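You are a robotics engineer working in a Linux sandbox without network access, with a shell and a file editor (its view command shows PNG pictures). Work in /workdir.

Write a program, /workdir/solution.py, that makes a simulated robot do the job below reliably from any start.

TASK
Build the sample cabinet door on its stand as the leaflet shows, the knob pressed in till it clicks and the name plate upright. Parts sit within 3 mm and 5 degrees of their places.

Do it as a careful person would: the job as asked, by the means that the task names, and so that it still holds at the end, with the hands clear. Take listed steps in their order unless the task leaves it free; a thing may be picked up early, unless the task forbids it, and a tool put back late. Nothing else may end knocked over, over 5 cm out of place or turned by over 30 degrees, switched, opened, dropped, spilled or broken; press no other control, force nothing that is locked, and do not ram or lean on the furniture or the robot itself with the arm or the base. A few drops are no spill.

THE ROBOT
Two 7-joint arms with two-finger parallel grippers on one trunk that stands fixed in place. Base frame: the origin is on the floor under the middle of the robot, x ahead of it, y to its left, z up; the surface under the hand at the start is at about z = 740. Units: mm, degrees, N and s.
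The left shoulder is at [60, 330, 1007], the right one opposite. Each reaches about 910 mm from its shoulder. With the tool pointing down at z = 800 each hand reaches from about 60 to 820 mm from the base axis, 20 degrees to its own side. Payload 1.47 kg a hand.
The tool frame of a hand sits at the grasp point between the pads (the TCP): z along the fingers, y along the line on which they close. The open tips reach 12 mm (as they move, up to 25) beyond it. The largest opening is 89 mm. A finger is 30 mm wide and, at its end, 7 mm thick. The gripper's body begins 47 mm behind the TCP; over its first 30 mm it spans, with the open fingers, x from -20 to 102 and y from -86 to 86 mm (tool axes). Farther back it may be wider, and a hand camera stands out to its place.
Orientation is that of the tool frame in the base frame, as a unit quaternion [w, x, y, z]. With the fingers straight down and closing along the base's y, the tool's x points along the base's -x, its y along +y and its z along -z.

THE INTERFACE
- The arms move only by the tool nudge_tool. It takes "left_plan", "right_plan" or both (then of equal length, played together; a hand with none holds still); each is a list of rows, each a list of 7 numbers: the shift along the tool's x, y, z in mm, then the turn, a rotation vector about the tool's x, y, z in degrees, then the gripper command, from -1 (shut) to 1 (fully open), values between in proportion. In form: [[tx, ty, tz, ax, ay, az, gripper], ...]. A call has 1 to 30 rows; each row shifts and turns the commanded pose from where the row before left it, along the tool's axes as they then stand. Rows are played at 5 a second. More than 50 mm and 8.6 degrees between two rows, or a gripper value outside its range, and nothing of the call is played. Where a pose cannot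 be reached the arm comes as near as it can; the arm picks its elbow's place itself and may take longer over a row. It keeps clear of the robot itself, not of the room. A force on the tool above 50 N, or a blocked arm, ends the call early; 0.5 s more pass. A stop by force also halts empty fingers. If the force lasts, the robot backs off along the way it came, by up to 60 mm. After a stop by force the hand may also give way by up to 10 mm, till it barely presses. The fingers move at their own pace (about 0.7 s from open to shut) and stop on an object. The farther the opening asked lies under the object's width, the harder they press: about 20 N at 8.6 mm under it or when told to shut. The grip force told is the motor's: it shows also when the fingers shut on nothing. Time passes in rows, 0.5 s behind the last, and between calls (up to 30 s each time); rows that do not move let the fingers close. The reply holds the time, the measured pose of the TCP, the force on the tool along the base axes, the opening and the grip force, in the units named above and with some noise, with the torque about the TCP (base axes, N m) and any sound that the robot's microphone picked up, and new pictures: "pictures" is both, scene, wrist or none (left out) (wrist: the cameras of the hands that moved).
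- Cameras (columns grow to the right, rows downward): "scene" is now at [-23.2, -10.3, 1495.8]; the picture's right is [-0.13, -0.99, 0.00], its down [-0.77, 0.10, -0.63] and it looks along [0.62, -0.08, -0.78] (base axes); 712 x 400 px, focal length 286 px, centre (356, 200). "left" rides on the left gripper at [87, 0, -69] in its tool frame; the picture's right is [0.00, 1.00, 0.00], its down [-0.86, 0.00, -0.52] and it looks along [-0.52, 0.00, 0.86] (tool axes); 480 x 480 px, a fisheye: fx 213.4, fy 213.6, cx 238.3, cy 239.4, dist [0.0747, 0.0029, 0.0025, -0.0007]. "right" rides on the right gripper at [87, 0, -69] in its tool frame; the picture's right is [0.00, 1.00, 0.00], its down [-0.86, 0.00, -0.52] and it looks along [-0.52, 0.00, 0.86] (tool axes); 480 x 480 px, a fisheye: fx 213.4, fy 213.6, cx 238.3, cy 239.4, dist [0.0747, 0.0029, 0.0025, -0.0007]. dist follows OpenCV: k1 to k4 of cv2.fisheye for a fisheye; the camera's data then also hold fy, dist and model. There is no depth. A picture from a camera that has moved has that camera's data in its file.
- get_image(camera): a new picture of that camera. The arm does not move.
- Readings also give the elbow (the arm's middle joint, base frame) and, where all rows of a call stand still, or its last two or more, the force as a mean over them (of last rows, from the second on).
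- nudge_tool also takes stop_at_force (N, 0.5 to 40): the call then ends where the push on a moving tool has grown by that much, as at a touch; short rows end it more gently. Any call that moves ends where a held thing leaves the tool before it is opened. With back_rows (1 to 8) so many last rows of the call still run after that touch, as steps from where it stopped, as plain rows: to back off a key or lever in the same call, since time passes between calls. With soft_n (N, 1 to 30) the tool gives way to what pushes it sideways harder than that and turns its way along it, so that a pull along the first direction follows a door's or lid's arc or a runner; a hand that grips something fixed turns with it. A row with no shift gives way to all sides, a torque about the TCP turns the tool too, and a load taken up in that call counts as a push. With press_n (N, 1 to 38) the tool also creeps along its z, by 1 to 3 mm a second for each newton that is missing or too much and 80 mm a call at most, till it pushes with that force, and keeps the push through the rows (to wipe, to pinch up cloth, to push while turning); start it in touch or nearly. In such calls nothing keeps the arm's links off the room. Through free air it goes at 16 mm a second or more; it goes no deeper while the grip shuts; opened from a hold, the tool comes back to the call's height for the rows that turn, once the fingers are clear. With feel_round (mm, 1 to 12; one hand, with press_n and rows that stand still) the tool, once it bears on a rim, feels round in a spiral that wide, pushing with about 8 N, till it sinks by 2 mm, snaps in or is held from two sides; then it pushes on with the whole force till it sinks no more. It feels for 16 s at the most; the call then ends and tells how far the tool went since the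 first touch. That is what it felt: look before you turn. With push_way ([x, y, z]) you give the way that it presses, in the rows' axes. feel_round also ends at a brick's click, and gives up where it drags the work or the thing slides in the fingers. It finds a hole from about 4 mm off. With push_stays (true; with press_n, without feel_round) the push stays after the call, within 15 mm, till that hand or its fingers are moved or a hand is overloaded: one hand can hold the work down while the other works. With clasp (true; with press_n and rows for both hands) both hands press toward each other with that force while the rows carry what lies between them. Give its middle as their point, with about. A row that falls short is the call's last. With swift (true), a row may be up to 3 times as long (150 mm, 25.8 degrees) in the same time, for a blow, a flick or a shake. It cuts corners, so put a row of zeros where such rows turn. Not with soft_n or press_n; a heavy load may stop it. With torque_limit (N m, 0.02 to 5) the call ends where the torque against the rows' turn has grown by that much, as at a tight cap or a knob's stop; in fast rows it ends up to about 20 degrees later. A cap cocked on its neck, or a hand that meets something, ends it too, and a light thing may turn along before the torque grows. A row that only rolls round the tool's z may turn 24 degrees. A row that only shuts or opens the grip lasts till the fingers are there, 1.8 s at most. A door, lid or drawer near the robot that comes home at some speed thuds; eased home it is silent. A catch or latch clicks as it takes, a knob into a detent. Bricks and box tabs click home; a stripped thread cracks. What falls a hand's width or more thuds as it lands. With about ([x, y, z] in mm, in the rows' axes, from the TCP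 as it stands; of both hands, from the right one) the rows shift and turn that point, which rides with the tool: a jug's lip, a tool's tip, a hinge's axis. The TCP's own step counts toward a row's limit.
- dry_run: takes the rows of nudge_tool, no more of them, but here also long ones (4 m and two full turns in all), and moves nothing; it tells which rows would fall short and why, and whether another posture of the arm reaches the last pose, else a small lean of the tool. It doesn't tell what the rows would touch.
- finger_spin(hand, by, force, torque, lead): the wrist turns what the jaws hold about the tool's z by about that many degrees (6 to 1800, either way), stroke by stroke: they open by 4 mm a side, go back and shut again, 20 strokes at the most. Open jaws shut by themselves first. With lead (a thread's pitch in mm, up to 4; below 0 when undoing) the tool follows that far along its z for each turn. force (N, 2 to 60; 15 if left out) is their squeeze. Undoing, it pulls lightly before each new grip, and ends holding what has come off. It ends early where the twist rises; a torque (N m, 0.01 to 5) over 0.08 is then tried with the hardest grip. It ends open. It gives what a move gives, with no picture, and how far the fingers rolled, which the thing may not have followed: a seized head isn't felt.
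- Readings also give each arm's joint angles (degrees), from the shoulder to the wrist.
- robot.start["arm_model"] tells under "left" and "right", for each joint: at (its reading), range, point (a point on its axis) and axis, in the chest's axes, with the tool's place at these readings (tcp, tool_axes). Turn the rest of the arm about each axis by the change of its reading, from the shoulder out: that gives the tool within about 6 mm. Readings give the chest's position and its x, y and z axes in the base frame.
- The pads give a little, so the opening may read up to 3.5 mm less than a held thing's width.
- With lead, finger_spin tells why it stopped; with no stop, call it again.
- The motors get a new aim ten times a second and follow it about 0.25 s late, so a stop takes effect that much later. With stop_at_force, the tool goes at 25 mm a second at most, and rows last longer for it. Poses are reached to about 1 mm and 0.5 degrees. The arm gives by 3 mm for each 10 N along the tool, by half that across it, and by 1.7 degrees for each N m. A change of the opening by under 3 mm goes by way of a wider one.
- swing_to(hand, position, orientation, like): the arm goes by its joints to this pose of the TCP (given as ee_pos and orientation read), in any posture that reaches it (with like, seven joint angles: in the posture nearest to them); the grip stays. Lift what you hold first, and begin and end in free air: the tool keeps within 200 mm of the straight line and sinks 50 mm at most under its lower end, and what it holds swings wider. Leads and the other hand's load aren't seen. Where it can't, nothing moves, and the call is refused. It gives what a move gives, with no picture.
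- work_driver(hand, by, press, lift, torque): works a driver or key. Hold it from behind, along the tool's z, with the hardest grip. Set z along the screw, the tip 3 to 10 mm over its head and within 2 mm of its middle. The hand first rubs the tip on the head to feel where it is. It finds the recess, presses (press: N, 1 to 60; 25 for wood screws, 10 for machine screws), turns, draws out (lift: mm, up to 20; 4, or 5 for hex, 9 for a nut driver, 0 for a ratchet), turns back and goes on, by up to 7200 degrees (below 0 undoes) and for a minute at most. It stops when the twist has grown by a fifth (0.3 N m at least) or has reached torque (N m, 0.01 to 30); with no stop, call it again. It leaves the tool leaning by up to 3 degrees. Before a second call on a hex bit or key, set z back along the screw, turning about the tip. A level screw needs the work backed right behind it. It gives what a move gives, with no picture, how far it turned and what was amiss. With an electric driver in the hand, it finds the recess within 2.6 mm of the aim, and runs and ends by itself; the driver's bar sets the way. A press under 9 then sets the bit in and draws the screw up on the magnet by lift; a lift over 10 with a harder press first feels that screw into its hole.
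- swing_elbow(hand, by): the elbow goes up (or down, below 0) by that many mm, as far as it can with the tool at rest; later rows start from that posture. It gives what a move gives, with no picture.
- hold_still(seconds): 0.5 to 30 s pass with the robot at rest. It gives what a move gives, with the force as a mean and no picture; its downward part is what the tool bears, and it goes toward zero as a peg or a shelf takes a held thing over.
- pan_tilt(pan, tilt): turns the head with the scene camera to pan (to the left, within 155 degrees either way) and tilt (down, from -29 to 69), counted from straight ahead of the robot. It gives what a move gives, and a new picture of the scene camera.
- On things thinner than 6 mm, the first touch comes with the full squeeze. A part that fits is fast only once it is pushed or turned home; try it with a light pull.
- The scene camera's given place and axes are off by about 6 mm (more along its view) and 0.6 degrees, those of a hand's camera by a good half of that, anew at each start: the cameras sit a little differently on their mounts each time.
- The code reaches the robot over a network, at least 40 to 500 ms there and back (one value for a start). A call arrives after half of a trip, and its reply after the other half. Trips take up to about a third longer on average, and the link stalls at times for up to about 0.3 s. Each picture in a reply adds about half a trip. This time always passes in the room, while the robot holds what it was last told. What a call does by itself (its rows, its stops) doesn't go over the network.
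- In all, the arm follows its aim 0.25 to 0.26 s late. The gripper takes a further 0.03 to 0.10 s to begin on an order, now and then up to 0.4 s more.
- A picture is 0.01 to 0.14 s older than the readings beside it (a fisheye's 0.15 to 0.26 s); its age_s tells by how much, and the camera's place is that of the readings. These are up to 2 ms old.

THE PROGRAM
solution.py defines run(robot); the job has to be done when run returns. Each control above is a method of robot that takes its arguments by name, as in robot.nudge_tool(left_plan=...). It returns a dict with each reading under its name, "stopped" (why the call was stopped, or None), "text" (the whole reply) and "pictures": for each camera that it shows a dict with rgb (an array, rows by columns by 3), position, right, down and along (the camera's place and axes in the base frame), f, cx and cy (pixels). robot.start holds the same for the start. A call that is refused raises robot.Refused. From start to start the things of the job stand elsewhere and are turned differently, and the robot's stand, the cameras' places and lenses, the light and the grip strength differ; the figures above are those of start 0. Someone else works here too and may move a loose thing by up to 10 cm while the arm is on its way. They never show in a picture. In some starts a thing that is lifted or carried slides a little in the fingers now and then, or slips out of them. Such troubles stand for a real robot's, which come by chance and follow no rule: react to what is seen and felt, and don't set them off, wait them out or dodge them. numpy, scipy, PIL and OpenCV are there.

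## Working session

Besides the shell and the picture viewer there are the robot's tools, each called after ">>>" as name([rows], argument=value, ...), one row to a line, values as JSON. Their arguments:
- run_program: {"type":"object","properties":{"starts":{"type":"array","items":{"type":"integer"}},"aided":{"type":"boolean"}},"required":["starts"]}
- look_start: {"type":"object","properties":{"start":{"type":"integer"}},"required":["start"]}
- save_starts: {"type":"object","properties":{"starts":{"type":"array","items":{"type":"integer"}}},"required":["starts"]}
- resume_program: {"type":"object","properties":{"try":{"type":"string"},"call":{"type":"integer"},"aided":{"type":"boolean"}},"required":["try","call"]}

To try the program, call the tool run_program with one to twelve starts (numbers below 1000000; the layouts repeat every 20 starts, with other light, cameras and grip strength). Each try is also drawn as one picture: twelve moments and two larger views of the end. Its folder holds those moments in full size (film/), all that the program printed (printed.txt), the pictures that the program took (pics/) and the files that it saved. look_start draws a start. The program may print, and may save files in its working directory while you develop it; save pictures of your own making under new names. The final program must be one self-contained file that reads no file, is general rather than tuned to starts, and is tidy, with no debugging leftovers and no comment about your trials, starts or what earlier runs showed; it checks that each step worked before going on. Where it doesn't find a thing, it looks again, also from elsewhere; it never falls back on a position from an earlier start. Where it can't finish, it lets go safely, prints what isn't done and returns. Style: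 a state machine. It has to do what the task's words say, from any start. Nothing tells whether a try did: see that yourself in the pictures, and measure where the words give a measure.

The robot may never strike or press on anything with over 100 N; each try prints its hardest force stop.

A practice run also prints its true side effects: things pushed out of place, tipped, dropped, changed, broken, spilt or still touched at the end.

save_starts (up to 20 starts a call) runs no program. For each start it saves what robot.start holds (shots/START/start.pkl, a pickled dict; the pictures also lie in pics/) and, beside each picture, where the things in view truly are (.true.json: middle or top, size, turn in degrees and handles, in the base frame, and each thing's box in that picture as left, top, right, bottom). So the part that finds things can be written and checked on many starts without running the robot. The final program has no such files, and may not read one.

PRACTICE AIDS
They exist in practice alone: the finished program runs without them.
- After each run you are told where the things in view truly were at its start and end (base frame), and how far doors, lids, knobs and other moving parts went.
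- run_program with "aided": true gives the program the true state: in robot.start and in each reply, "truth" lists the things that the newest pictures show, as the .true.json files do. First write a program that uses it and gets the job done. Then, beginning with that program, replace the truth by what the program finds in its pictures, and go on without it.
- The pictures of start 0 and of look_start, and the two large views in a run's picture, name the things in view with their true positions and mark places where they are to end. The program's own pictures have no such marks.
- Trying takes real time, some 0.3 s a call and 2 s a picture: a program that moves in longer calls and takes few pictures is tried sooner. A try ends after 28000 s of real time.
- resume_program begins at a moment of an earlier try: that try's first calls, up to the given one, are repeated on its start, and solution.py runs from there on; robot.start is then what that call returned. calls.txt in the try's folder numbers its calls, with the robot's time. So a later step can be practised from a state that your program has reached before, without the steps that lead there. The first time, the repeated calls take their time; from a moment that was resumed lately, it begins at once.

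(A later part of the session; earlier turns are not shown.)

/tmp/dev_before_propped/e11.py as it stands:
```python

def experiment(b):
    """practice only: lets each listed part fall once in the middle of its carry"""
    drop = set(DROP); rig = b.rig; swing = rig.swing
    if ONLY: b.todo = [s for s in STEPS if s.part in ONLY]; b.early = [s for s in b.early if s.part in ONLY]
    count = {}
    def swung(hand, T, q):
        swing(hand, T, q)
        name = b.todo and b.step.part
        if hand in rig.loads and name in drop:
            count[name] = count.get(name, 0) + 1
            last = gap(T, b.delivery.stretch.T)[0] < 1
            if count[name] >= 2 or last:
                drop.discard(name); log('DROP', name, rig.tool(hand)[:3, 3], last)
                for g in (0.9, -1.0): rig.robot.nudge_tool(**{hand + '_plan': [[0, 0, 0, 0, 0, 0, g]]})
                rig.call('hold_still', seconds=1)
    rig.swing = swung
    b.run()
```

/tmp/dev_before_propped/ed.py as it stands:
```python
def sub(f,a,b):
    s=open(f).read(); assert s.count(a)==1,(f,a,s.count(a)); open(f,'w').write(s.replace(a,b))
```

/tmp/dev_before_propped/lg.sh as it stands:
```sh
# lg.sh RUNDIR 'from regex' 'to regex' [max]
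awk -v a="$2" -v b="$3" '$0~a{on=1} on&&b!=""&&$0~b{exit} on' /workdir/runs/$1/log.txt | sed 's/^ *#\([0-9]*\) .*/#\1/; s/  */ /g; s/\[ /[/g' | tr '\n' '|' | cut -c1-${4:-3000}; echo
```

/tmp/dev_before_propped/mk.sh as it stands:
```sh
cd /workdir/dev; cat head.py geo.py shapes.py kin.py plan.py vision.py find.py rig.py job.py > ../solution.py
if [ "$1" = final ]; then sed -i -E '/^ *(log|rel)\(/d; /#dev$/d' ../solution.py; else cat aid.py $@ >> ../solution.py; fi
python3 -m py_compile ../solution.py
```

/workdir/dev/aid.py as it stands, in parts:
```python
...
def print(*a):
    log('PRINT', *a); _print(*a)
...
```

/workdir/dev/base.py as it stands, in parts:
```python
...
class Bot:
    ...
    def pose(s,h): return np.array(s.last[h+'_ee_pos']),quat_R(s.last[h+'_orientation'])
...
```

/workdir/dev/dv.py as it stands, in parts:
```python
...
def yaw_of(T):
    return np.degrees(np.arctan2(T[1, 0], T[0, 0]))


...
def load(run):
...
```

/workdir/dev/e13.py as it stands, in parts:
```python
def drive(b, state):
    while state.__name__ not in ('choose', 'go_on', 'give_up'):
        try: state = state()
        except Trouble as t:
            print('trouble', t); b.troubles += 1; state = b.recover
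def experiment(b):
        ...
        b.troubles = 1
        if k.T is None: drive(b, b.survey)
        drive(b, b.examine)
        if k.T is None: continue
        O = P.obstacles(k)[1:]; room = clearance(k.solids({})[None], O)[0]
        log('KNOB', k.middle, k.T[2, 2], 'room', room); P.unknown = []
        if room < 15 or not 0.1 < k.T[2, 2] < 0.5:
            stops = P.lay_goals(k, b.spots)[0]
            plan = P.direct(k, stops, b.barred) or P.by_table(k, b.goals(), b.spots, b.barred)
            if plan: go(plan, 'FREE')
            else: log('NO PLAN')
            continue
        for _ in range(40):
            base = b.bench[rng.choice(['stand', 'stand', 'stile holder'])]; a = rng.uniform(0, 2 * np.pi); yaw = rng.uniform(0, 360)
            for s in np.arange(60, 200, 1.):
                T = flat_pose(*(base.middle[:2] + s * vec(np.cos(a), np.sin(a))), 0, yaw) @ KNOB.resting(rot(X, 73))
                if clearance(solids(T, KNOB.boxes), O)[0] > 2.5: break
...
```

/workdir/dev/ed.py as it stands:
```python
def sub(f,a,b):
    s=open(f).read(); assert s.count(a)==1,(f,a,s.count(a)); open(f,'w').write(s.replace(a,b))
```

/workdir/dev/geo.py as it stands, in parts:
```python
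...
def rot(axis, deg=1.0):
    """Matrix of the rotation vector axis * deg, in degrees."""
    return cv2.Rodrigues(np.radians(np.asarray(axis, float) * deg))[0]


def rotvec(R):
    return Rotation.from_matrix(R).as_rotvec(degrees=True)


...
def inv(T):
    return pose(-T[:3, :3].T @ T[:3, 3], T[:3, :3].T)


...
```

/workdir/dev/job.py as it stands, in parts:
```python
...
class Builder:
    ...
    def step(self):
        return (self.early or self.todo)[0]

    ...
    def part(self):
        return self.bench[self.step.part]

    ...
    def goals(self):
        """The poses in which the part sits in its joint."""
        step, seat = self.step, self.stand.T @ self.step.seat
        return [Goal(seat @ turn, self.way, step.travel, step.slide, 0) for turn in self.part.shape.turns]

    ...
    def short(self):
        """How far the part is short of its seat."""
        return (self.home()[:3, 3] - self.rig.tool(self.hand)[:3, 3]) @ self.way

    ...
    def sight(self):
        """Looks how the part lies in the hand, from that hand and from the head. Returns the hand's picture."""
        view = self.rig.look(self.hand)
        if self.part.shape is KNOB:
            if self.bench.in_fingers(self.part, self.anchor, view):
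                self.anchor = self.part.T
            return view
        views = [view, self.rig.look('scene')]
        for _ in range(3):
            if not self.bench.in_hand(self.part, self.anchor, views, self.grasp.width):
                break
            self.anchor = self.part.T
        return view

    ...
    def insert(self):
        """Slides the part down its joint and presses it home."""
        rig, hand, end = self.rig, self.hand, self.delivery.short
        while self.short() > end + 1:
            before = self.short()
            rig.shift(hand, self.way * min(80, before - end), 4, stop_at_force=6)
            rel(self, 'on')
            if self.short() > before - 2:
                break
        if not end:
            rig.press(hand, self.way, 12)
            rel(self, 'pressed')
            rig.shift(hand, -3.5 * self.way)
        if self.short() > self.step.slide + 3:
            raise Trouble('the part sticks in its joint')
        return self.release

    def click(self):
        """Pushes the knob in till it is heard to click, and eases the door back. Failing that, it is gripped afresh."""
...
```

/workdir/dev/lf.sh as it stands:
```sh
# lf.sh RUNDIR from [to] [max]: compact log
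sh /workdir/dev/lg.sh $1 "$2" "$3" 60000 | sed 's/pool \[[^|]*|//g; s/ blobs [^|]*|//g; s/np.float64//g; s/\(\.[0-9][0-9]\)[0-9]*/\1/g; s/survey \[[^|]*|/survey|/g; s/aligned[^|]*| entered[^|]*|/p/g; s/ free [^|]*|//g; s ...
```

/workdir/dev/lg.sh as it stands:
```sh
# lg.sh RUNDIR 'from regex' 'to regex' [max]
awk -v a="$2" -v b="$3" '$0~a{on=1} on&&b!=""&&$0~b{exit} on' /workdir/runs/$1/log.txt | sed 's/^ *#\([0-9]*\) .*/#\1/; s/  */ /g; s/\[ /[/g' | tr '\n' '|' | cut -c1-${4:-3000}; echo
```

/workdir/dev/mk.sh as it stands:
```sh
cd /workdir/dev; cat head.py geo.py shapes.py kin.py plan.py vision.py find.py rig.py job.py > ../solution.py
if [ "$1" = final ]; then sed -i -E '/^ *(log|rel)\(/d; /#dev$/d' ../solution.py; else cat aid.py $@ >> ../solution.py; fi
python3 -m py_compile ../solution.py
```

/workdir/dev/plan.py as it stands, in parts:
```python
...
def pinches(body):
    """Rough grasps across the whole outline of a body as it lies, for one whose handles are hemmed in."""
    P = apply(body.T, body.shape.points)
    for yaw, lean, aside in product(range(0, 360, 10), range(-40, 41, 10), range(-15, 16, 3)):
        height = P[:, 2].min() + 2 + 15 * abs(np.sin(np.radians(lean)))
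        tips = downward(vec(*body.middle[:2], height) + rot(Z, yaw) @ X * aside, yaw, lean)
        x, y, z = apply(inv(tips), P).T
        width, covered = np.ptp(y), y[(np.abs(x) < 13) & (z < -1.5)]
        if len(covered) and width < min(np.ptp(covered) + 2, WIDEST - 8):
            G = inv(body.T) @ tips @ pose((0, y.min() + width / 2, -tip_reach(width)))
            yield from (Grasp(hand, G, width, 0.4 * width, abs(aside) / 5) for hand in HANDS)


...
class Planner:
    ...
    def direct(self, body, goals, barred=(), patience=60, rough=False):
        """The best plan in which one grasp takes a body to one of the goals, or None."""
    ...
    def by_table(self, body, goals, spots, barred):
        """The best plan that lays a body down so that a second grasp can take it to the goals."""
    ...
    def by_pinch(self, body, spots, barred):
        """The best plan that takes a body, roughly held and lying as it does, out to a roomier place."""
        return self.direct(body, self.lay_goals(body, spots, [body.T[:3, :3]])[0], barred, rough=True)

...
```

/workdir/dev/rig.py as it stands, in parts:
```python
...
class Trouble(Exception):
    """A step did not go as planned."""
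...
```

```bash
cd /workdir/dev; python3 - <<'E'
from ed import sub
sub('job.py',"""                break
            self.anchor = self.part.T
        return view
""","""                break
            slide = self.part.T @ inv(self.anchor)  # only what lies in the plane of the pads can be real
            self.anchor = pose(slide[:3, 3] * (1, 0, 1), rot(rotvec(slide[:3, :3]) * Y)) @ self.anchor
        return view
""")
sub('job.py',"""        if self.short() > self.step.slide + 3:
            raise Trouble('the part sticks in its joint')
""","""        if self.short() > self.step.slide + 3:
            self.sight()
            if self.short() > self.step.slide + 4:
                raise Trouble('the part sticks in its joint')
""")
E
sh lf.sh 040_start112 '== knob' '== name' 5000 | sed 's/|==/\n==/g'; sh lg.sh 040_start114 '== knob' '== name' 3500; sh lf.sh 040_start115 '== crown' '== knob' 900;  sh lf.sh 040_start116 '== crown' '== knob' 900
```

```text
== knob left 26 39.95 lean [0.3 68. ] 10.71 0 fence 2 t 546.7|#70| seen 0.41 0.34 0.58 47.71|#71| seen 0.74 1.13 0.71 70.56| grip 26.0 28.0| grip 26.0 28.2|#72| held [2.7 0.2 3. ] 0.72 [34, 12, 34]| sag 4.02 0.74 SLID|#73| held [0.8 0.2 0.8] 0.6 [28, 19, 28]| sag 1.13 -0.38 |#74-#75
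== knob right 26 33.43 lean [0.3 68. ] 10.71 0 fence 2 t 630.2|#76| seen 0.61 0.11 0.7 48.31|#77| seen 0.56 0.4 0.72 71.98| grip 26.3 27.7| grip 26.3 28.1|#78| held [-0.2 0.2 -0.2] 0.72 [35, 35, 19]| sag -0.27 0.74 |#79| held [-1.3 -0.4 -1.5] 0.66 [33, 33, 15]| sag -2.22 -0.35 |#80-#81
== knob right 26 10.48 lean [2. 15.] 0.0 10 fence 2 t 692.5|#82| seen 0.82 0.29 0.77 50.29|#83| seen 0.76 0.09 0.76 65.32| grip 26.0 27.6| grip 26.0 27.9|#84| held [-0.1 -0.1 -0.2] 0.74 [28, 27, 16]| sag -0.22 0.73 | !swing|PRINT knob: the right hand lost its load|#85-#90|  leaning ((0.61), (13.49)) ((0.50), (9.96))|survey|#91-#92
== knob left 26 13.39 lean [2. 15.] 0.0 10 fence 2 t 811.4|#93| seen 0.43 0.2 0.73 48.73|#94| seen 1.13 1.6 0.72 63.37| grip 26.3 27.7| grip 26.3 27.7|#95| held [-0.1 -0. -0.1] 0.58 [22, 21, 16]| sag -0.13 0.73 |#96| held [-0.2 -0. -0.2] 0.62 [23, 23, 15]| sag -0.37 0.89 | door [-0.4 0.6] 0.34 0.69 472.84|#97| held [-0. -0. -0.] 0.69 [26, 11, 16]| sag -0.42 0.9 | door [-0.2 -0.1] 0.03 0.71 490.11| aligned [0.3 -13.1 0.9] [-0.4, 0.4, -0.6]| pushed [0.6 -3.2 1.8] [1.5, 0.1, -0.4]| pushed [0.5 -2.4 1.1] [3.4, 1.3, -0.3]| ! nudge_tool 865.9 {'heard': 'snap'}| pushed [1.4 7.7 -0.2] [2.7, 0.6, -1.8]|#98| sits 2.1 0.35 0.87 41.29|

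== knob left 26 10.13 lean [2. 15.] 0.0 10 fence 2 t 700.5|#78| seen 0.73 0.28 0.75 49.24|#79| seen 0.37 0.48 0.64 66.16| free [0.08, -0.19, 0.12]| grip 26.1 27.8| grip 26.1 28.5|#80| held [2.6 -0. 2.9] 0.65 [25, 0, 25]| sag 3.88 0.73 SLID|#81| held [0.3 0. 0.4] 0.5 [19, 18, 20]| sag 0.5 0.88 | door [1.7 -0.2] 0.26 0.6 462.42|#82| held [-0.5 -0. -0.5] 0.69 [27, 24, 6]| sag -0.16 0.88 | door [0. 0.7] -0.0 0.63 484.26| aligned [0.2 -12.8 0.6] [0.1, -0.5, -0.5]| pushed [-0.3 -6.4 1.1] [-1.5, -0.6, 0.1]| pushed [0.3 -5.9 1. ] [-2.5, -0.4, 1.2]| aligned [-0.4 -13.3 -0.3] [-0.1, -0.2, -0.2]| pushed [0.7 -6. 1.4] [-1.5, -1.7, -0.5]| pushed [0.3 -5.7 1.4] [-2.5, -0.9, 0.1]|#83| held [0.6 -0.1 0.6] 0.61 [23, 17, 24]| sag 0.72 0.88 | aligned [0.3 -14.2 2.2] [0.4, 0.8, -0.9]| pushed [0.7 -6.7 1.3] [-1.2, -0.8, 0.7]| pushed [1.3 -6.1 1. ] [-2.7, 0.4, -0.2]| aligned [-0.6 -13.4 -1.1] [0.0, 0.4, -0.2]| pushed [-0.7 -6.6 -0.8] [-2.4, -0.4, -0.2]| pushed [-0.2 -6.2 -0.4] [-3.9, 0.0, 0.3]| aligned [0.2 -12.8 1. ] [0.0, 0.6, 0.0]| pushed [-0.2 -6.3 0.9] [-1.5, -0.9, -0.5]| pushed [-0.1 -5.9 1. ] [-2.6, -0.6, -0.3]| aligned [-0.2 -13.1 2.1] [0.5, 0.5, -0.8]| pushed [0.6 -6.2 1.9] [-2.2, -1.0, 0.4]| pushed [0.9 -5.7 2. ] [-3.1, 0.0, 0.4]| aligned [0.2 -12.2 -0.9] [-0.7, -0.4, -0.5]| pushed [-1.4 -6.8 -1.8] [-1.8, -0.7, -0.3]| pushed [-0.3 -6.3 -1.7] [-3.5, -0.1, 2.2]| aligned [0.1 -13.3 3.5] [0.1, -0.2, 0.3]| pushed [-0.5 -4.9 3.7] [0.0, 0.3, 1.3]| pushed [-0.4 3. 3.4] [-1.4, -0.8, -0.3]| pushed [0.1 4.7 3.6] [-3.9, -1.0, -1.4]|#84| held [0.1 -0. 0.1] 0.64 [22, 22, 22]| sag 0.82 0.88 | aligned [1.7 -13.8 0.9] [1.3, 1.8, 5.1]| pushed [1.9 -5.8 0.4] [-0.6, 0.3, -0.2]| ! nudge_tool 881.2 {'heard': 'snap'}| pushed [2.1 4.4 0.5] [-2.9, 2.4, -0.4]|#85| sits 1.76 0.31 0.83 42.38|

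== crown right 45 4.84 lean [15. 15.] 0.0 8 fence 2 t 676.4|#68| seen 0.29 0.01 0.87 115.21| touch [-2.2, -0.3, 4.1] [0.5 2.2 5.8]|PRINT crown: the fingers met something|#69-#70|== crown right 45 9.3 lean [0.3 0.3] 0.0 8 fence 2 t 704.8|#71| seen 0.6 0.02 0.85 120.97|#72| seen 0.52 0.01 0.83 95.82| grip 44.7 27.0| grip 44.7 26.7|#73-#74| held [0.3 0.5 0.7] [-0. -0.4 0. ] 0.89 105.51 105.51 |#75-#76| held [-0.6 1.4 1.2] [-0.3 -0.1 0.1] 0.86 63.37 91.43 SLID| held [-0. 0.1 -0. ] [0.1 0. -0. ] 0.86 92.37 92.37 | ! nudge_tool 750.8 {'proached as far as the arm can': 'row 4 (row 4: joint 1 at its end (1 is at the shoulder); short by 17.0 mm and 0.0 degrees)'}|#77| door [0.4 0.7] -0.03 0.66 228.53|#78-#79| held [-0.3 -0.2 -0.3] [0.1 -0.1 -0.2] 0.89 94.47 94.47 | door [-1.4 -0.1] 0.06 0.66 268.86| p pressed [-0.1 0.7 -1.6] [0.8, -0.5, 11.7]|#80| sits 1.66 0.33 0.95 121.28|

== crown right 45 5.51 lean [0.3 0.3] 0.0 8 fence 2 t 491.4|#64| seen 1.32 0.1 0.92 121.64| touch [0.1, -1.1, 0.7] [-0.2 -1.3 13.3]|PRINT crown: the fingers met something|#65-#66|== crown right 45 10.31 lean [0.3 0.3] 0.0 8 fence 2 t 516.5|#67| seen 1.24 0.11 0.91 121.41|#68| seen 0.41 0.06 0.84 97.77| grip 45.0 24.0| grip 45.0 24.0|#69-#70| held [0.1 0.7 2.4] [-0.3 1.2 0.5] 0.85 53.95 84.87 SLID| held [-0. 0. -0.1] [-0.1 -0. -0. ] 0.85 85.01 85.01 |#71-#72| held [-0.5 0.6 -0.5] [-0.1 -0.5 -0.2] 0.84 94.04 94.04 |#73| door [0.2 0.5] 0.28 0.68 407.81|#74-#75| held [-0.4 0.6 -0.7] [-0.2 -0.6 -0.1] 0.83 90.16 90.16 | door [0.2 0.3] -0.16 0.66 454.48| p pressed [-0.7 1. -2.8] [-1.9, 0.1, 11.4]|#76| sits 1.96 0.42 0.92 121.42|#77-#78|
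```

```bash
cd /workdir/dev; export OMP_NUM_THREADS=1; python3 - <<'E'
from dv import *
for run,ks in (('40.115',(68,69,71,72)),('40.116',(64,65,67,68))):
    V,m=load(run)
    for k in ks: b=V[k].bench()['crown']; print(run,k,b.middle,yaw_of(b.T))
E
grep -h -c "joint 1 at its end\|as far as the arm" ../runs/0{38,39,40}_*/log.txt 2>/dev/null | tr '\n' ' '; grep -h "as far as the arm" ../runs/038_*/log.txt ../runs/039_*/log.txt ../runs/040_*/log.txt | cut -c1-200; grep -c REFUSED ../runs/040_*/log.txt | tr '\n' ' '; grep -h "heard" ../runs/040_*/log.txt | cut -c1-150
```

```text
40.115 68 [ 347.45 -183.75  751.5 ] -82.13919361694953
40.115 69 [ 347.3 -184.   751.5] -82.15331900790702
40.115 71 [ 413.25 -215.74  751.5 ] -85.15521363683067
40.115 72 [ 413.29 -216.35  751.5 ] -85.17567006044399
40.116 64 [345.02 -50.73 751.5 ] 76.51658772640218
40.116 65 [343.87 -51.38 751.5 ] 76.41554435130253
40.116 67 [314.31  19.65 751.5 ] 77.36783883930444
40.116 68 [313.32  18.91 751.5 ] 77.25837748039703
0 0 0 0 0 0 0 0 0 0 0 0 0 0 0 0 0 0 0 0 0 0 0 0 0 0 0 0 0 0 0 1 0 0 0 0    ! nudge_tool 750.8 {'proached as far as the arm can': 'row 4 (row 4: joint 1 at its end (1 is at the shoulder); short by 17.0 mm and 0.0 degrees)'}
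../runs/040_start100/log.txt:0 ../runs/040_start105/log.txt:0 ../runs/040_start107/log.txt:1 ../runs/040_start109/log.txt:0 ../runs/040_start111/log.txt:0 ../runs/040_start112/log.txt:0 ../runs/040_start114/log.txt:0 ../runs/040_start115/log.txt:0 ../runs/040_start116/log.txt:0 ../runs/040_start118/log.txt:0 ../runs/040_start119/log.txt:0 ../runs/040_start138/log.txt:0    ! nudge_tool 551.9 {'heard': 'snap'}
   ! nudge_tool 789.5 {'heard': 'snap'}
   ! nudge_tool 392.3 {'heard': 'thud'}
   ! nudge_tool 662.7 {'heard': 'snap'}
   ! nudge_tool 786.4 {'heard': 'snap'}
   ! swing_to 725.4 {'stopped': 'stopped (right hand): the held thing left the tool; the commanded pose is now the measured one', 'heard': 'thud, thud
   ! nudge_tool 865.9 {'heard': 'snap'}
   ! nudge_tool 881.2 {'heard': 'snap'}
   ! nudge_tool 838.7 {'heard': 'snap'}
   ! nudge_tool 634.2 {'heard': 'snap'}
   ! nudge_tool 573.2 {'heard': 'snap'}
   ! nudge_tool 551.9 {'heard': 'snap'}
   ! nudge_tool 591.2 {'heard': 'snap'}
```

```bash
cd /workdir/dev; sh lg.sh 040_start107 '== lower' '== panel' 2500; grep -h "^== lower" ../runs/038_*/log.txt ../runs/039_*/log.txt ../runs/040_*/log.txt | awk '{$1=$2=$3=""; print}' | sed 's/fence.*//' | sort | uniq -c | sort -k5 | head -50; grep -l thud ../runs/0*/log.txt | tr '\n' ' '
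```

```text
== lower rail left 19 11.61 lean [15. 15.] 95.56 190 fence 2 t 334.7|#37| seen 0.72 0.12 0.91 146.92|#38| seen 0.07 0.19 0.83 130.95| free [-0.02, -0.23, -0.12]| grip 18.8 28.1| grip 18.8 27.9|#39|#40| held [0. -0.1 0.2] [-0.1 -0.7 -0.2] 0.85 106.9 106.9 |#41|#42| held [-0.3 -0. -0.3] [0.1 -0.5 -0.3] 0.81 134.98 134.98 | door [-0.8 0.5] 0.06 0.77 179.67|#43|#44| held [-0.2 0.3 -0.4] [0.2 -0.5 -0.2] 0.81 133.91 133.91 | door [0.1 -0.1] -0.09 0.8 184.18| aligned [0.2 0. 193.2] [0.6, 0.2, -0.5]| entered [-0.2 -0. 179.5] [-0.1, -0.6, 0.1]| on [-0.1 0.3 99.3] [-0.1, 0.4, -0.9]| on [-0.3 1.1 95.2] [-0.3, -0.1, -1.0]| ! nudge_tool 392.3 {'heard': 'thud'}|#45| sits 0.75 0.1 0.92 127.36|

      1    right 19 10.96 lean [0.3 0.3] 107.5 190 
      1    right 19 12.08 lean [0.3 0.3] 107.5 190 
      1    right 19 13.07 lean [0.3 0.3] 107.5 190 
      1    right 19 6.98 lean [0.3 0.3] 107.5 190 
      1    right 19 7.14 lean [0.3 0.3] 107.5 190 
      1    right 19 7.54 lean [0.3 0.3] 107.5 190 
      1    right 19 7.67 lean [0.3 0.3] 107.5 190 
      1    right 19 7.76 lean [0.3 0.3] 107.5 190 
      1    right 19 7.91 lean [0.3 0.3] 107.5 190 
      1    right 19 7.93 lean [0.3 0.3] 107.5 190 
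      1    right 19 7.99 lean [0.3 0.3] 107.5 190 
      1    right 19 8.06 lean [0.3 0.3] 107.5 190 
      1    right 19 8.2 lean [0.3 0.3] 107.5 190 
      1    right 19 8.36 lean [0.3 0.3] 107.5 190 
      1    right 19 8.69 lean [0.3 0.3] 107.5 190 
      1    right 19 8.84 lean [0.3 0.3] 107.5 190 
      1    right 19 8.87 lean [0.3 0.3] 107.5 190 
      1    right 19 9.03 lean [0.3 0.3] 107.5 190 
      1    right 19 9.77 lean [0.3 0.3] 107.5 190 
      2    right 19 7.81 lean [0.3 0.3] 107.5 190 
      2    right 19 7.86 lean [0.3 0.3] 107.5 190 
      1    left 19 11.48 lean [15. 15.] 95.56 190 
      1    left 19 11.61 lean [15. 15.] 95.56 190 
      1    right 19 10.01 lean [15. 15.] 95.56 190 
      1    right 19 10.59 lean [15. 15.] 95.56 190 
      1    right 19 11.01 lean [15. 15.] 95.56 190 
      1    right 19 8.95 lean [15. 15.] 95.56 190 
      1    right 19 9.06 lean [15. 15.] 95.56 190 
      1    right 19 9.59 lean [15. 15.] 95.56 190 
      1    right 19 9.77 lean [15. 15.] 95.56 190 
      1    right 19 9.78 lean [15. 15.] 95.56 190 
      1    right 19 9.94 lean [15. 15.] 95.56 190 
      1    right 19 14.3 lean [15. 15.] 99.54 190 
      1    right 19 14.41 lean [15. 15.] 99.54 190 
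      1    right 19 14.44 lean [15. 15.] 99.54 190 
      1    right 19 14.45 lean [15. 15.] 99.54 190 
../runs/024_start32/log.txt ../runs/024_start34/log.txt ../runs/026_start29/log.txt ../runs/028_start25/log.txt ../runs/028_start31/log.txt ../runs/030_start40/log.txt ../runs/030_start54/log.txt ../runs/034_start3/log.txt ../runs/035_start3/log.txt ../runs/038_start70/log.txt ../runs/039_start74/log.txt ../runs/039_start79/log.txt ../runs/040_start107/log.txt ../runs/040_start112/log.txt ../runs/041_start16/log.txt 
```

```bash
cd /workdir/runs; ls 034_start3; cat 034_start3/printed.txt | head; grep -n "^==\|thud\|DROP" 034_start3/log.txt | cut -c1-170; for d in 024_start32 024_start34 026_start29 028_start25 028_start31 030_start40 038_start70 039_start74 039_start79; do echo -n "$d: "; awk '/^==/{p=$0} /thud/{print substr(p,1,60) " || " substr($0,1,90)}' $d/log.txt; done
```

```text
calls.txt
film.png
log.txt
printed.txt
solution.py
lower rail: the right hand lost its load
upper rail: the right hand lost its load
crown: the right hand lost its load
Traceback (most recent call last):
  File "solution.py", line 1965, in run
    try: experiment(b) if 'experiment' in globals() else b.run()
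23:== plain stile left 19 5.24 lean [30. 30.] 0.0 22 fence 2 t 155.4
47:== drilled stile right 19 7.33 lean [30. 30.] 0.0 22 fence 2 t 230.5
71:== lower rail right 19 8.83 lean [0.3 0.3] 107.5 190 fence 2 t 312.2
81:DROP lower rail [ 446.   -17.9 1029.9]
99:== lower rail left 19 12.37 lean [29.9 30. ] 123.43 190 fence 2 t 447.5
120:   ! nudge_tool 533.4 {'heard': 'thud'}
123:== panel right 6 1.21 lean [0.3 0.3] 0.0 161 fence 2 t 536.4
148:== upper rail right 19 1.21 lean [0.3 0.3] 0.0 38 fence 2 t 625.4
158:DROP upper rail [ 430.8  -77.1 1066.2]
174:== upper rail left 38 14.73 lean [ 0.3 45.7] 0 0 fence 2 t 734.4
211:== crown right 45 3.34 lean [0.3 0.3] 0.0 8 fence 2 t 894.4
024_start32: == lower rail right 19 7.43 lean [15. 15.] 91.57 190 fence 2 ||    ! nudge_tool 591.0 {'heard': 'thud'}
024_start34: == lower rail right 19 9.55 lean [15. 15.] 91.57 190 fence 2 ||    ! nudge_tool 483.4 {'heard': 'thud'}
== crown right 45 5.97 lean [0.3 0.3] 0.0 8 fence 2 t 793.4 ||    ! swing_to 830.5 {'stopped': 'stopped (right hand): the held thing left the tool; the c
026_start29: == lower rail right 19 9.21 lean [0.3 0.3] 107.5 190 fence 2 ||    ! nudge_tool 532.0 {'heard': 'thud'}
028_start25: == lower rail right 19 8.38 lean [0.3 0.3] 107.5 190 fence 2 ||    ! nudge_tool 519.0 {'heard': 'thud'}
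028_start31: == lower rail right 19 9.96 lean [0.3 0.3] 107.5 190 fence 2 ||    ! nudge_tool 444.5 {'heard': 'thud'}
030_start40: == lower rail right 19 7.67 lean [0.3 0.3] 107.5 190 fence 2 ||    ! nudge_tool 484.7 {'heard': 'thud'}
038_start70: == lower rail right 19 6.98 lean [0.3 0.3] 107.5 190 fence 2 ||    ! nudge_tool 472.9 {'heard': 'thud'}
039_start74: == lower rail right 19 9.94 lean [15. 15.] 95.56 190 fence 2 ||    ! nudge_tool 426.7 {'heard': 'thud'}
039_start79: == lower rail right 19 7.54 lean [0.3 0.3] 107.5 190 fence 2 ||    ! nudge_tool 451.1 {'heard': 'thud'}
== knob left 26 17.59 lean [17. 90.] 0.0 10 fence 2 t 742.0 ||    ! swing_to 799.5 {'stopped': 'stopped (left hand): the held thing left the tool; the co
```

```bash
cd /workdir/runs; for d in 035_*; do echo $d; grep -B2 -A1 "thud" $d/log.txt | cut -c1-120; grep "^== lower" $d/log.txt;  tail -4 $d/log.txt; done; cat ../dev/e12.py; grep -n DROP 034_*/log.txt 036*/log.txt 037*/log.txt | cut -c1-100; cat ../dev/e11.py
```

```text
035_start11
== lower rail right 19 8.83 lean [0.3 0.3] 107.5 190 fence 2 t 291.3
   on [  0.5   0.4 127.2] [-0.5, -0.2, -0.5]
     #41 right 373.0
   sits 0.68 0.12 0.93 61.69
PRINT The door is built.
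035_start2
== lower rail right 19 8.17 lean [0.3 0.3] 107.5 190 fence 2 t 301.5
   on [  0.5   2.9 112.4] [0.7, 0.2, 0.0]
     #39 right 386.9
   sits 0.97 0.35 0.93 69.32
PRINT The door is built.
035_start3
PRINT let go at 120
   on [ -1.    0.3 120.6] [-0.4, -1.1, -1.4]
   ! nudge_tool 366.2 {'heard': 'thud'}
     #39 right 369.2
== lower rail right 19 8.84 lean [0.3 0.3] 107.5 190 fence 2 t 294.0
   ! nudge_tool 366.2 {'heard': 'thud'}
     #39 right 369.2
   sits 0.94 0.19 0.89 70.18
PRINT The door is built.

def experiment(b):
    """practice only: the lower rail is let go at a set height"""
    b.todo = STEPS[:3]; b.early = []
    insert = b.insert
    def inserted():
        if b.step.part == 'lower rail':
            b.delivery = b.delivery._replace(short=HEIGHT[round(b.stand.T[1, 3] / 20)]); print('let go at', b.delivery.short)
        return insert()
    b.insert = inserted
    b.run()
HEIGHT = {-4: 113, -6: 120, -7: 120, -9: 128}
034_start2/log.txt:96:DROP lower rail [ 498.3 -121.5 1037.3]
034_start3/log.txt:81:DROP lower rail [ 446.   -17.9 1029.9]
034_start3/log.txt:158:DROP upper rail [ 430.8  -77.1 1066.2]
034_start5/log.txt:32:DROP knob [ 431.  -110.5  869.9]
034_start5/log.txt:106:DROP lower rail [ 496.4 -161.  1044.8]
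036_start11/log.txt:27:DROP name plate [ 495.3 -307.3  855.9] 101.69
036_start2/log.txt:27:DROP name plate [ 475.7 -237.9  902.8] 97.2
036_start3/log.txt:28:DROP name plate [ 447.2 -166.9  903.1] 84.58
036_start5/log.txt:27:DROP name plate [ 565.5 -294.8  983.9] 23.84
037_start41/log.txt:235:DROP name plate [ 532.3 -234.   898.6] 81.63
037_start42/log.txt:212:DROP name plate [ 407.6 -138.7  876.9] 29.09
037_start44/log.txt:203:DROP name plate [ 390.6 -255.7  943.8] 36.58
037_start46/log.txt:215:DROP name plate [ 552.7 -279.3  877.4] 41.89

def experiment(b):
    """practice only: lets each listed part fall once, in its lift or early on its carry"""
    rig = b.rig; swing, lift = rig.swing, b.lift
    seed = int(abs(rig.now['right_ee_pos'][0] * 10 + rig.now['pictures']['scene']['rgb'].sum())); rnd = np.random.default_rng(seed + SEED)
    drop = {name: rnd.uniform(LOW, 200) for name in DROP}
    if ONLY: b.todo = [s for s in STEPS if s.part in ONLY]; b.early = [s for s in b.early if s.part in ONLY]
    def fall(hand):
        log('DROP', b.step.part, rig.tool(hand)[:3, 3], drop.pop(b.step.part))
        for g in (min(1, 2 * (rig.opening(hand) + 12) / WIDEST - 1), -1.0): rig.robot.nudge_tool(**{hand + '_plan': [[0, 0, 0, 0, 0, 0, g]] * 2})
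        rig.call('hold_still', seconds=1)
    def lifted():
        if drop.get(b.step.part, 1) < 0:
            b.retreat = shifted(rig.aims[b.hand], LIFT * Z); rig.shift(b.hand, rnd.uniform(15, 45) * Z, 5); fall(b.hand)
        return lift()
    def swung(hand, T, q):
        name = b.todo and b.step.part
        if hand in rig.loads and name in drop:
            d = gap(T, rig.tool(hand))[0]
            if d > drop[name] or gap(T, b.delivery.stretch.T)[0] < 1:
                q = rig.joints(hand) + min(0.8, drop[name] / d) * (q - rig.joints(hand)); swing(hand, rig.chains[hand].forward(q)[0][0], q); fall(hand)
            drop[name] -= d
        swing(hand, T, q)
    rig.swing, b.lift = swung, lifted
    b.run()
```

```bash
cd /workdir/dev; python3 - <<'E'
from ed import sub
sub('e13.py',"while state.__name__ not in ('choose', 'go_on', 'give_up'):","while state.__name__ not in ('choose', 'go_on', 'give_up') or b.part.hand:")
sub('e13.py',"P.direct(k, stops, b.barred) or P.by_table(k, b.goals(), b.spots, b.barred)","P.direct(k, stops, b.barred) or P.by_table(k, b.goals(), b.spots, b.barred) or P.by_pinch(k, b.spots, b.barred)")
E
sh mk.sh e13.py
```

```text
(no output)
```

>>> run_program(starts=[29,38,13], aided=true)

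```text
start 29: the program ran to its end; ended at 895 s after 477 calls; force stops 0; side effects: none; picture: runs/042_start29/film.png
truly, at the start (base frame, mm): sample stand middle [539.0, -229.0, 756.0], turned 90.0 degrees; plain stile middle [650.0, -36.0, 854.0], turned -98.0 degrees; drilled stile middle [607.0, 37.0, 854.0], turned -98.0 degrees; door rail middle [433.0, -436.0, 759.0], turned -85.0 degrees; door rail middle [426.0, -145.0, 759.0], turned -92.0 degrees; door panel middle [616.0, -463.0, 814.0], turned -97.0 degrees; crown moulding middle [345.0, -243.0, 751.0], turned -97.0 degrees; name plate middle [542.0, -454.0, 773.0], turned -97.0 degrees; square knob middle [656.0, -182.0, 758.0], turned 88.0 degrees; stile holder middle [597.0, 5.0, 755.0], turned -98.0 degrees; slate strip middle [526.0, 137.0, 746.0], turned -87.0 degrees; amber strip middle [576.0, 137.0, 746.0], turned -94.0 degrees; pearl strip middle [626.0, 137.0, 746.0], turned -88.0 degrees; square stone tile middle [691.0, 137.0, 746.0], turned -96.0 degrees; black strip middle [541.0, 277.0, 746.0], turned -88.0 degrees; copper strip middle [601.0, 277.0, 746.0], turned -89.0 degrees
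truly, at the end (base frame, mm): sample stand middle [539.0, -229.0, 756.0], turned 90.0 degrees; plain stile middle [650.0, -36.0, 854.0], turned -98.0 degrees; drilled stile middle [607.0, 37.0, 854.0], turned -98.0 degrees; door rail middle [433.0, -436.0, 759.0], turned -85.0 degrees; door rail middle [426.0, -145.0, 759.0], turned -92.0 degrees; door panel middle [616.0, -463.0, 814.0], turned -97.0 degrees; crown moulding middle [345.0, -243.0, 751.0], turned -97.0 degrees; name plate middle [542.0, -454.0, 773.0], turned -97.0 degrees; square knob middle [336.0, 40.0, 750.0], turned -152.0 degrees; slate strip middle [526.0, 137.0, 746.0], turned -87.0 degrees; stile holder middle [597.0, 5.0, 755.0], turned -98.0 degrees; amber strip middle [576.0, 137.0, 746.0], turned -94.0 degrees; pearl strip middle [626.0, 137.0, 746.0], turned -88.0 degrees; black strip middle [541.0, 277.0, 746.0], turned -88.0 degrees; square stone tile middle [691.0, 137.0, 746.0], turned -96.0 degrees; copper strip middle [601.0, 277.0, 746.0], turned -89.0 degrees

start 38: the program ran to its end; ended at 994 s after 521 calls; force stops 0; side effects: none; picture: runs/042_start38/film.png
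truly, at the start (base frame, mm): sample stand middle [471.0, -213.0, 756.0], turned -95.0 degrees; plain stile middle [552.0, -38.0, 854.0], turned -96.0 degrees; drilled stile middle [507.0, 33.0, 854.0], turned -96.0 degrees; door rail middle [331.0, -249.0, 759.0], turned -90.0 degrees; door rail middle [369.0, -208.0, 759.0], turned -90.0 degrees; door panel middle [546.0, -436.0, 814.0], turned -73.0 degrees; crown moulding middle [232.0, -140.0, 751.0], turned 92.0 degrees; name plate middle [475.0, -458.0, 773.0], turned -73.0 degrees; square knob middle [575.0, -189.0, 758.0], turned -174.0 degrees; stile holder middle [498.0, 1.0, 755.0], turned -96.0 degrees; slate strip middle [476.0, 137.0, 746.0], turned -87.0 degrees; amber strip middle [526.0, 137.0, 746.0], turned -94.0 degrees; panel holder middle [513.0, -446.0, 754.0], turned -73.0 degrees; wick cup middle [516.0, -586.0, 769.0], turned -90.0 degrees; pearl strip middle [576.0, 137.0, 746.0], turned -88.0 degrees; basil pot middle [621.0, -586.0, 791.0], turned -90.0 degrees
truly, at the end (base frame, mm): sample stand middle [471.0, -213.0, 756.0], turned -95.0 degrees; plain stile middle [552.0, -38.0, 854.0], turned -96.0 degrees; drilled stile middle [507.0, 33.0, 854.0], turned -96.0 degrees; door rail middle [331.0, -249.0, 759.0], turned -90.0 degrees; door rail middle [369.0, -208.0, 759.0], turned -90.0 degrees; door panel middle [546.0, -436.0, 814.0], turned -73.0 degrees; crown moulding middle [232.0, -140.0, 751.0], turned 92.0 degrees; name plate middle [475.0, -458.0, 773.0], turned -73.0 degrees; square knob middle [568.0, -289.0, 753.0], turned 112.0 degrees; panel holder middle [513.0, -446.0, 754.0], turned -73.0 degrees
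trouble the part is not where it was
trouble the part has been moved
trouble the fingers did not shut on the part

start 13: the program ran to its end; ended at 914 s after 524 calls; force stops 0; side effects: none; picture: runs/042_start13/film.png
truly, at the start (base frame, mm): sample stand middle [473.0, -120.0, 756.0], turned -89.0 degrees; plain stile middle [535.0, 75.0, 854.0], turned -80.0 degrees; drilled stile middle [471.0, 130.0, 854.0], turned -80.0 degrees; door rail middle [303.0, -219.0, 759.0], turned 87.0 degrees; door rail middle [360.0, -103.0, 759.0], turned -82.0 degrees; door panel middle [453.0, -340.0, 814.0], turned -90.0 degrees; crown moulding middle [237.0, -157.0, 751.0], turned -96.0 degrees; name plate middle [378.0, -340.0, 773.0], turned -90.0 degrees; square knob middle [611.0, -155.0, 758.0], turned -146.0 degrees; stile holder middle [472.0, 97.0, 755.0], turned -80.0 degrees; slate strip middle [476.0, 237.0, 746.0], turned -87.0 degrees; amber strip middle [526.0, 237.0, 746.0], turned -94.0 degrees; panel holder middle [418.0, -340.0, 754.0], turned -90.0 degrees; pearl strip middle [576.0, 237.0, 746.0], turned -88.0 degrees; square stone tile middle [641.0, 237.0, 746.0], turned -96.0 degrees
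truly, at the end (base frame, mm): sample stand middle [473.0, -120.0, 756.0], turned -89.0 degrees; plain stile middle [535.0, 75.0, 854.0], turned -79.0 degrees; drilled stile middle [471.0, 130.0, 854.0], turned -80.0 degrees; door rail middle [303.0, -219.0, 759.0], turned 87.0 degrees; door rail middle [362.0, -103.0, 759.0], turned -85.0 degrees; door panel middle [453.0, -340.0, 814.0], turned -90.0 degrees; crown moulding middle [237.0, -157.0, 751.0], turned -96.0 degrees; name plate middle [378.0, -340.0, 773.0], turned -90.0 degrees; square knob middle [515.0, 188.0, 754.0], turned -125.0 degrees; amber strip middle [526.0, 237.0, 746.0], turned -94.0 degrees; slate strip middle [476.0, 237.0, 746.0], turned -87.0 degrees; pearl strip middle [576.0, 237.0, 746.0], turned -88.0 degrees; stile holder middle [472.0, 97.0, 755.0], turned -80.0 degrees; square stone tile middle [641.0, 237.0, 746.0], turned -96.0 degrees; black strip middle [491.0, 377.0, 746.0], turned -88.0 degrees; copper strip middle [551.0, 377.0, 746.0], turned -89.0 degrees
```

```bash
cd /workdir/dev; for s in 29 38 13; do echo "--- $s"; sh lf.sh 042_start$s 'KNOB' '' 9000 | sed 's/ sag [^|]*|//g; s/ held [^|]*|//g; s/ seen [^|]*|//g; s/\(#[0-9]*|\)\{2,\}//g; s/|KNOB/\nKNOB/g'; done
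```

```text
--- 29
KNOB [655. -182.1 758.1] 1.0 room 39.04|== FREE right 26 3 52 11.34 lean 30.0| grip 26.1 27.8| grip 26.1 27.6|#19-#20
KNOB [299.6 37.8 749.1] 0.29 room 40.0|== WALL right 38.58 15.43 54.58 14.52 lean 0.26| grip 27.6 1.5| grip 27.6 25.2|#25-#26
KNOB [570.9 -79.5 758.1] -1.0 room 5.31|== FREE left 30.69 12.28 38.69 17.13 lean 0.26| grip 26.0 22.2| grip 26.0 27.7|#31-#32
KNOB [380.3 79.9 758.1] -1.0 room 40.0|== FREE left 26 3 42 22.66 lean 0.26| grip 26.0 27.7| grip 26.0 27.5|#37-#38
KNOB [303.7 55. 749.1] 0.29 room 40.0|== WALL right 26.63 10.65 42.63 13.18 lean 0.26| grip 26.6 28.3| grip 26.6 28.1|#43-#44
KNOB [446.4 -277.2 749.1] 0.29 room 4.18|== FREE right 26.94 10.78 42.94 13.1 lean 0.26| grip 26.7 27.9| grip 26.7 26.8|#49-#50
KNOB [340.5 40.5 749.1] 0.29 room 40.0|== WALL right 34.43 13.77 50.43 13.38 lean 0.26| grip 27.8 11.7| grip 27.8 26.2|#55-#56
KNOB [393.4 -88.2 749.1] 0.29 room 2.44|== FREE right 26 3 42 18.81 lean 32.0| grip 25.9 28.5| grip 25.9 27.7|#59| REFUSED [-49.8 -13.3 93.2 150. -47.1 20.1 -74.3] [-36.6 11.4 80.3 143.3 -24.5 25.4 6.4] [11.3 -60. -19.1 134.9 -16.7 103.2 -122.5] [-49.8 -13.3 93.2 150. -47.1 20.1 -74.3]| REFUSED [-60.4 -6.7 107.5 143.4 15. 24.4 -22.7] [-23.4 36. 67.5 136.6 -2. 30.8 87. ] [11.3 -60. -19.1 134.9 -16.7 103.2 -122.5] [-60.4 -6.7 107.5 143.4 15. 24.4 -22.7]|#60|#61-#62
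KNOB [302.2 40. 749.1] 0.29 room 40.0|== WALL right 40.97 16.39 56.97 15.28 lean 20.0| grip 30.1 2.9| grip 29.4 27.8|#67-#68
KNOB [611.2 -79.5 749.1] 0.29 room 4.27|NO PLAN|#69-#70
KNOB [611.6 -79.7 749.1] 0.29 room 4.62|NO PLAN|#71-#72
KNOB [608.8 -78.5 752.5] 0.0 room 4.76|== FREE right 37.9 15.16 53.9 16.17 lean 20.0| grip 28.2 5.2| grip 27.9 25.1|

--- 38
KNOB [575.7 -189. 758.1] 1.0 room 21.82|== FREE right 26 3 42 13.11 lean 30.0|#15| unseen 0.09 56.0|PRINT trouble the part is not where it was|#16-#19
KNOB [573.3 -267.1 749.1] 0.29 room 23.07|== WALL right 41.26 16.5 49.26 11.64 lean 0.26| grip 42.5 28.1| grip 42.5 28.3|#24-#25
KNOB [422. -352.3 749.1] 0.29 room 2.38|== FREE right 41.33 16.53 57.33 13.04 lean 0.26| grip 42.5 27.4| grip 42.5 28.4|#30-#31
KNOB [297.3 160.1 749.1] 0.29 room 40.0|== WALL right 41.28 16.51 57.28 14.33 lean 0.26| grip 42.1 27.9| grip 42.1 27.9|#36-#37
KNOB [565.8 -168.1 749.1] 0.29 room 5.25|== FREE right 41.14 16.45 57.14 13.78 lean 0.26| grip 42.1 28.0| grip 42.1 27.6|#42-#43
KNOB [296.7 159.3 749.1] 0.29 room 40.0|== WALL left 27.93 11.17 43.93 11.59 lean 0.26| grip 27.2 27.7| grip 27.2 28.3|#48-#49
KNOB [387.4 51.1 749.1] 0.29 room 7.38|== FREE left 26 3 42 18.33 lean 47.0| grip 26.0 28.1| grip 26.0 27.8|#54-#55
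KNOB [300.9 160.9 749.1] 0.29 room 40.0|== WALL right 39.65 15.86 55.65 14.91 lean 0.26| grip 39.7 28.1| grip 39.7 27.6|#60-#61
KNOB [430.9 -348.1 749.1] 0.29 room 4.56|== FREE right 40.34 16.14 56.34 13.6 lean 0.26| grip 39.3 27.1| grip 39.3 27.6|#66-#67
KNOB [300.9 159.5 749.1] 0.29 room 40.0|== WALL right 39.38 15.75 55.38 14.17 lean 0.26| grip 27.6 0.0| grip 26.6 28.1|#72-#73
KNOB [571.3 -287.2 749.1] 0.29 room 17.59|== WALL right 29.1 11.64 45.1 12.77 lean 0.26|PRINT trouble the part has been moved|#76-#79
KNOB [571.4 -287.2 749.1] 0.29 room 17.81|== WALL right 38.96 15.58 54.96 16.6 lean 0.26| grip 27.2 0.0| grip 16.0 27.9|PRINT trouble the fingers did not shut on the part|#82-#87|  leaning ((0.75), (49.13)) ((0.67), (11.16))|survey|

--- 13
KNOB [610.5 -154.8 758.1] 1.0 room 40.0|== FREE right 26 3 52 15.3 lean 45.0| grip 26.0 26.1| grip 26.0 25.9|#19-#20
KNOB [340.4 280.5 749.1] 0.29 room 40.0|== WALL right 27.69 11.08 43.69 20.79 lean 20.0| grip 27.3 25.9| grip 27.3 25.5|#25-#26
KNOB [334.7 -97.8 749.1] 0.29 room -2.13|== FREE left 27.7 11.08 43.7 16.1 lean 10.0| grip 27.7 26.3| grip 27.7 25.4|#31-#32
KNOB [341.5 277.6 749.1] 0.29 room 40.0|== WALL left 39.77 15.91 55.77 17.39 lean 10.0| grip 38.2 23.5| grip 38.2 24.6|#37-#38
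KNOB [551.6 -16.5 749.1] 0.29 room 4.17|== FREE left 41.23 16.49 49.23 15.64 lean 0.26| grip 41.7 25.8| grip 41.7 26.1|#43-#44
KNOB [381.1 280.6 749.1] 0.29 room 40.0|== WALL left 29.25 11.7 45.25 14.61 lean 0.26| grip 26.9 22.6| grip 26.9 22.3|#49-#50
KNOB [564.1 -31. 749.1] 0.29 room 3.51|== FREE left 31.76 12.7 47.76 13.56 lean 0.26| grip 27.5 25.4| grip 27.5 25.1|#55-#56
KNOB [380.6 279.8 749.1] 0.29 room 40.0|== WALL left 27.07 10.83 43.07 15.4 lean 0.26| grip 26.5 25.7| grip 26.5 26.4|#61-#62
KNOB [562.2 -132.4 749.1] 0.29 room 2.63|== FREE left 27.18 10.87 43.18 14.98 lean 0.26| grip 27.0 25.6| grip 27.0 26.2|#67-#68
KNOB [377.8 280.1 749.1] 0.29 room 40.0|== WALL left 40.34 16.14 56.34 12.82 lean 10.0| grip 38.4 24.0| grip 38.4 24.0|#73-#74
KNOB [383.4 29. 749.1] 0.29 room 1.63|== FREE left 39.03 15.61 55.03 11.62 lean 0.26| grip 39.2 25.8| grip 39.2 25.5|#79-#80
KNOB [378.5 279.8 749.1] 0.29 room 40.0|== WALL left 39.97 15.99 55.97 12.05 lean 10.0| grip 38.0 24.0| grip 38.0 24.1|
```

```bash
cd /workdir/dev; python3 - <<'E'
from ed import sub
sub('plan.py',"0.4 * width, abs","0.65 * width, abs")
E
sh mk.sh
```

```text
(no output)
```

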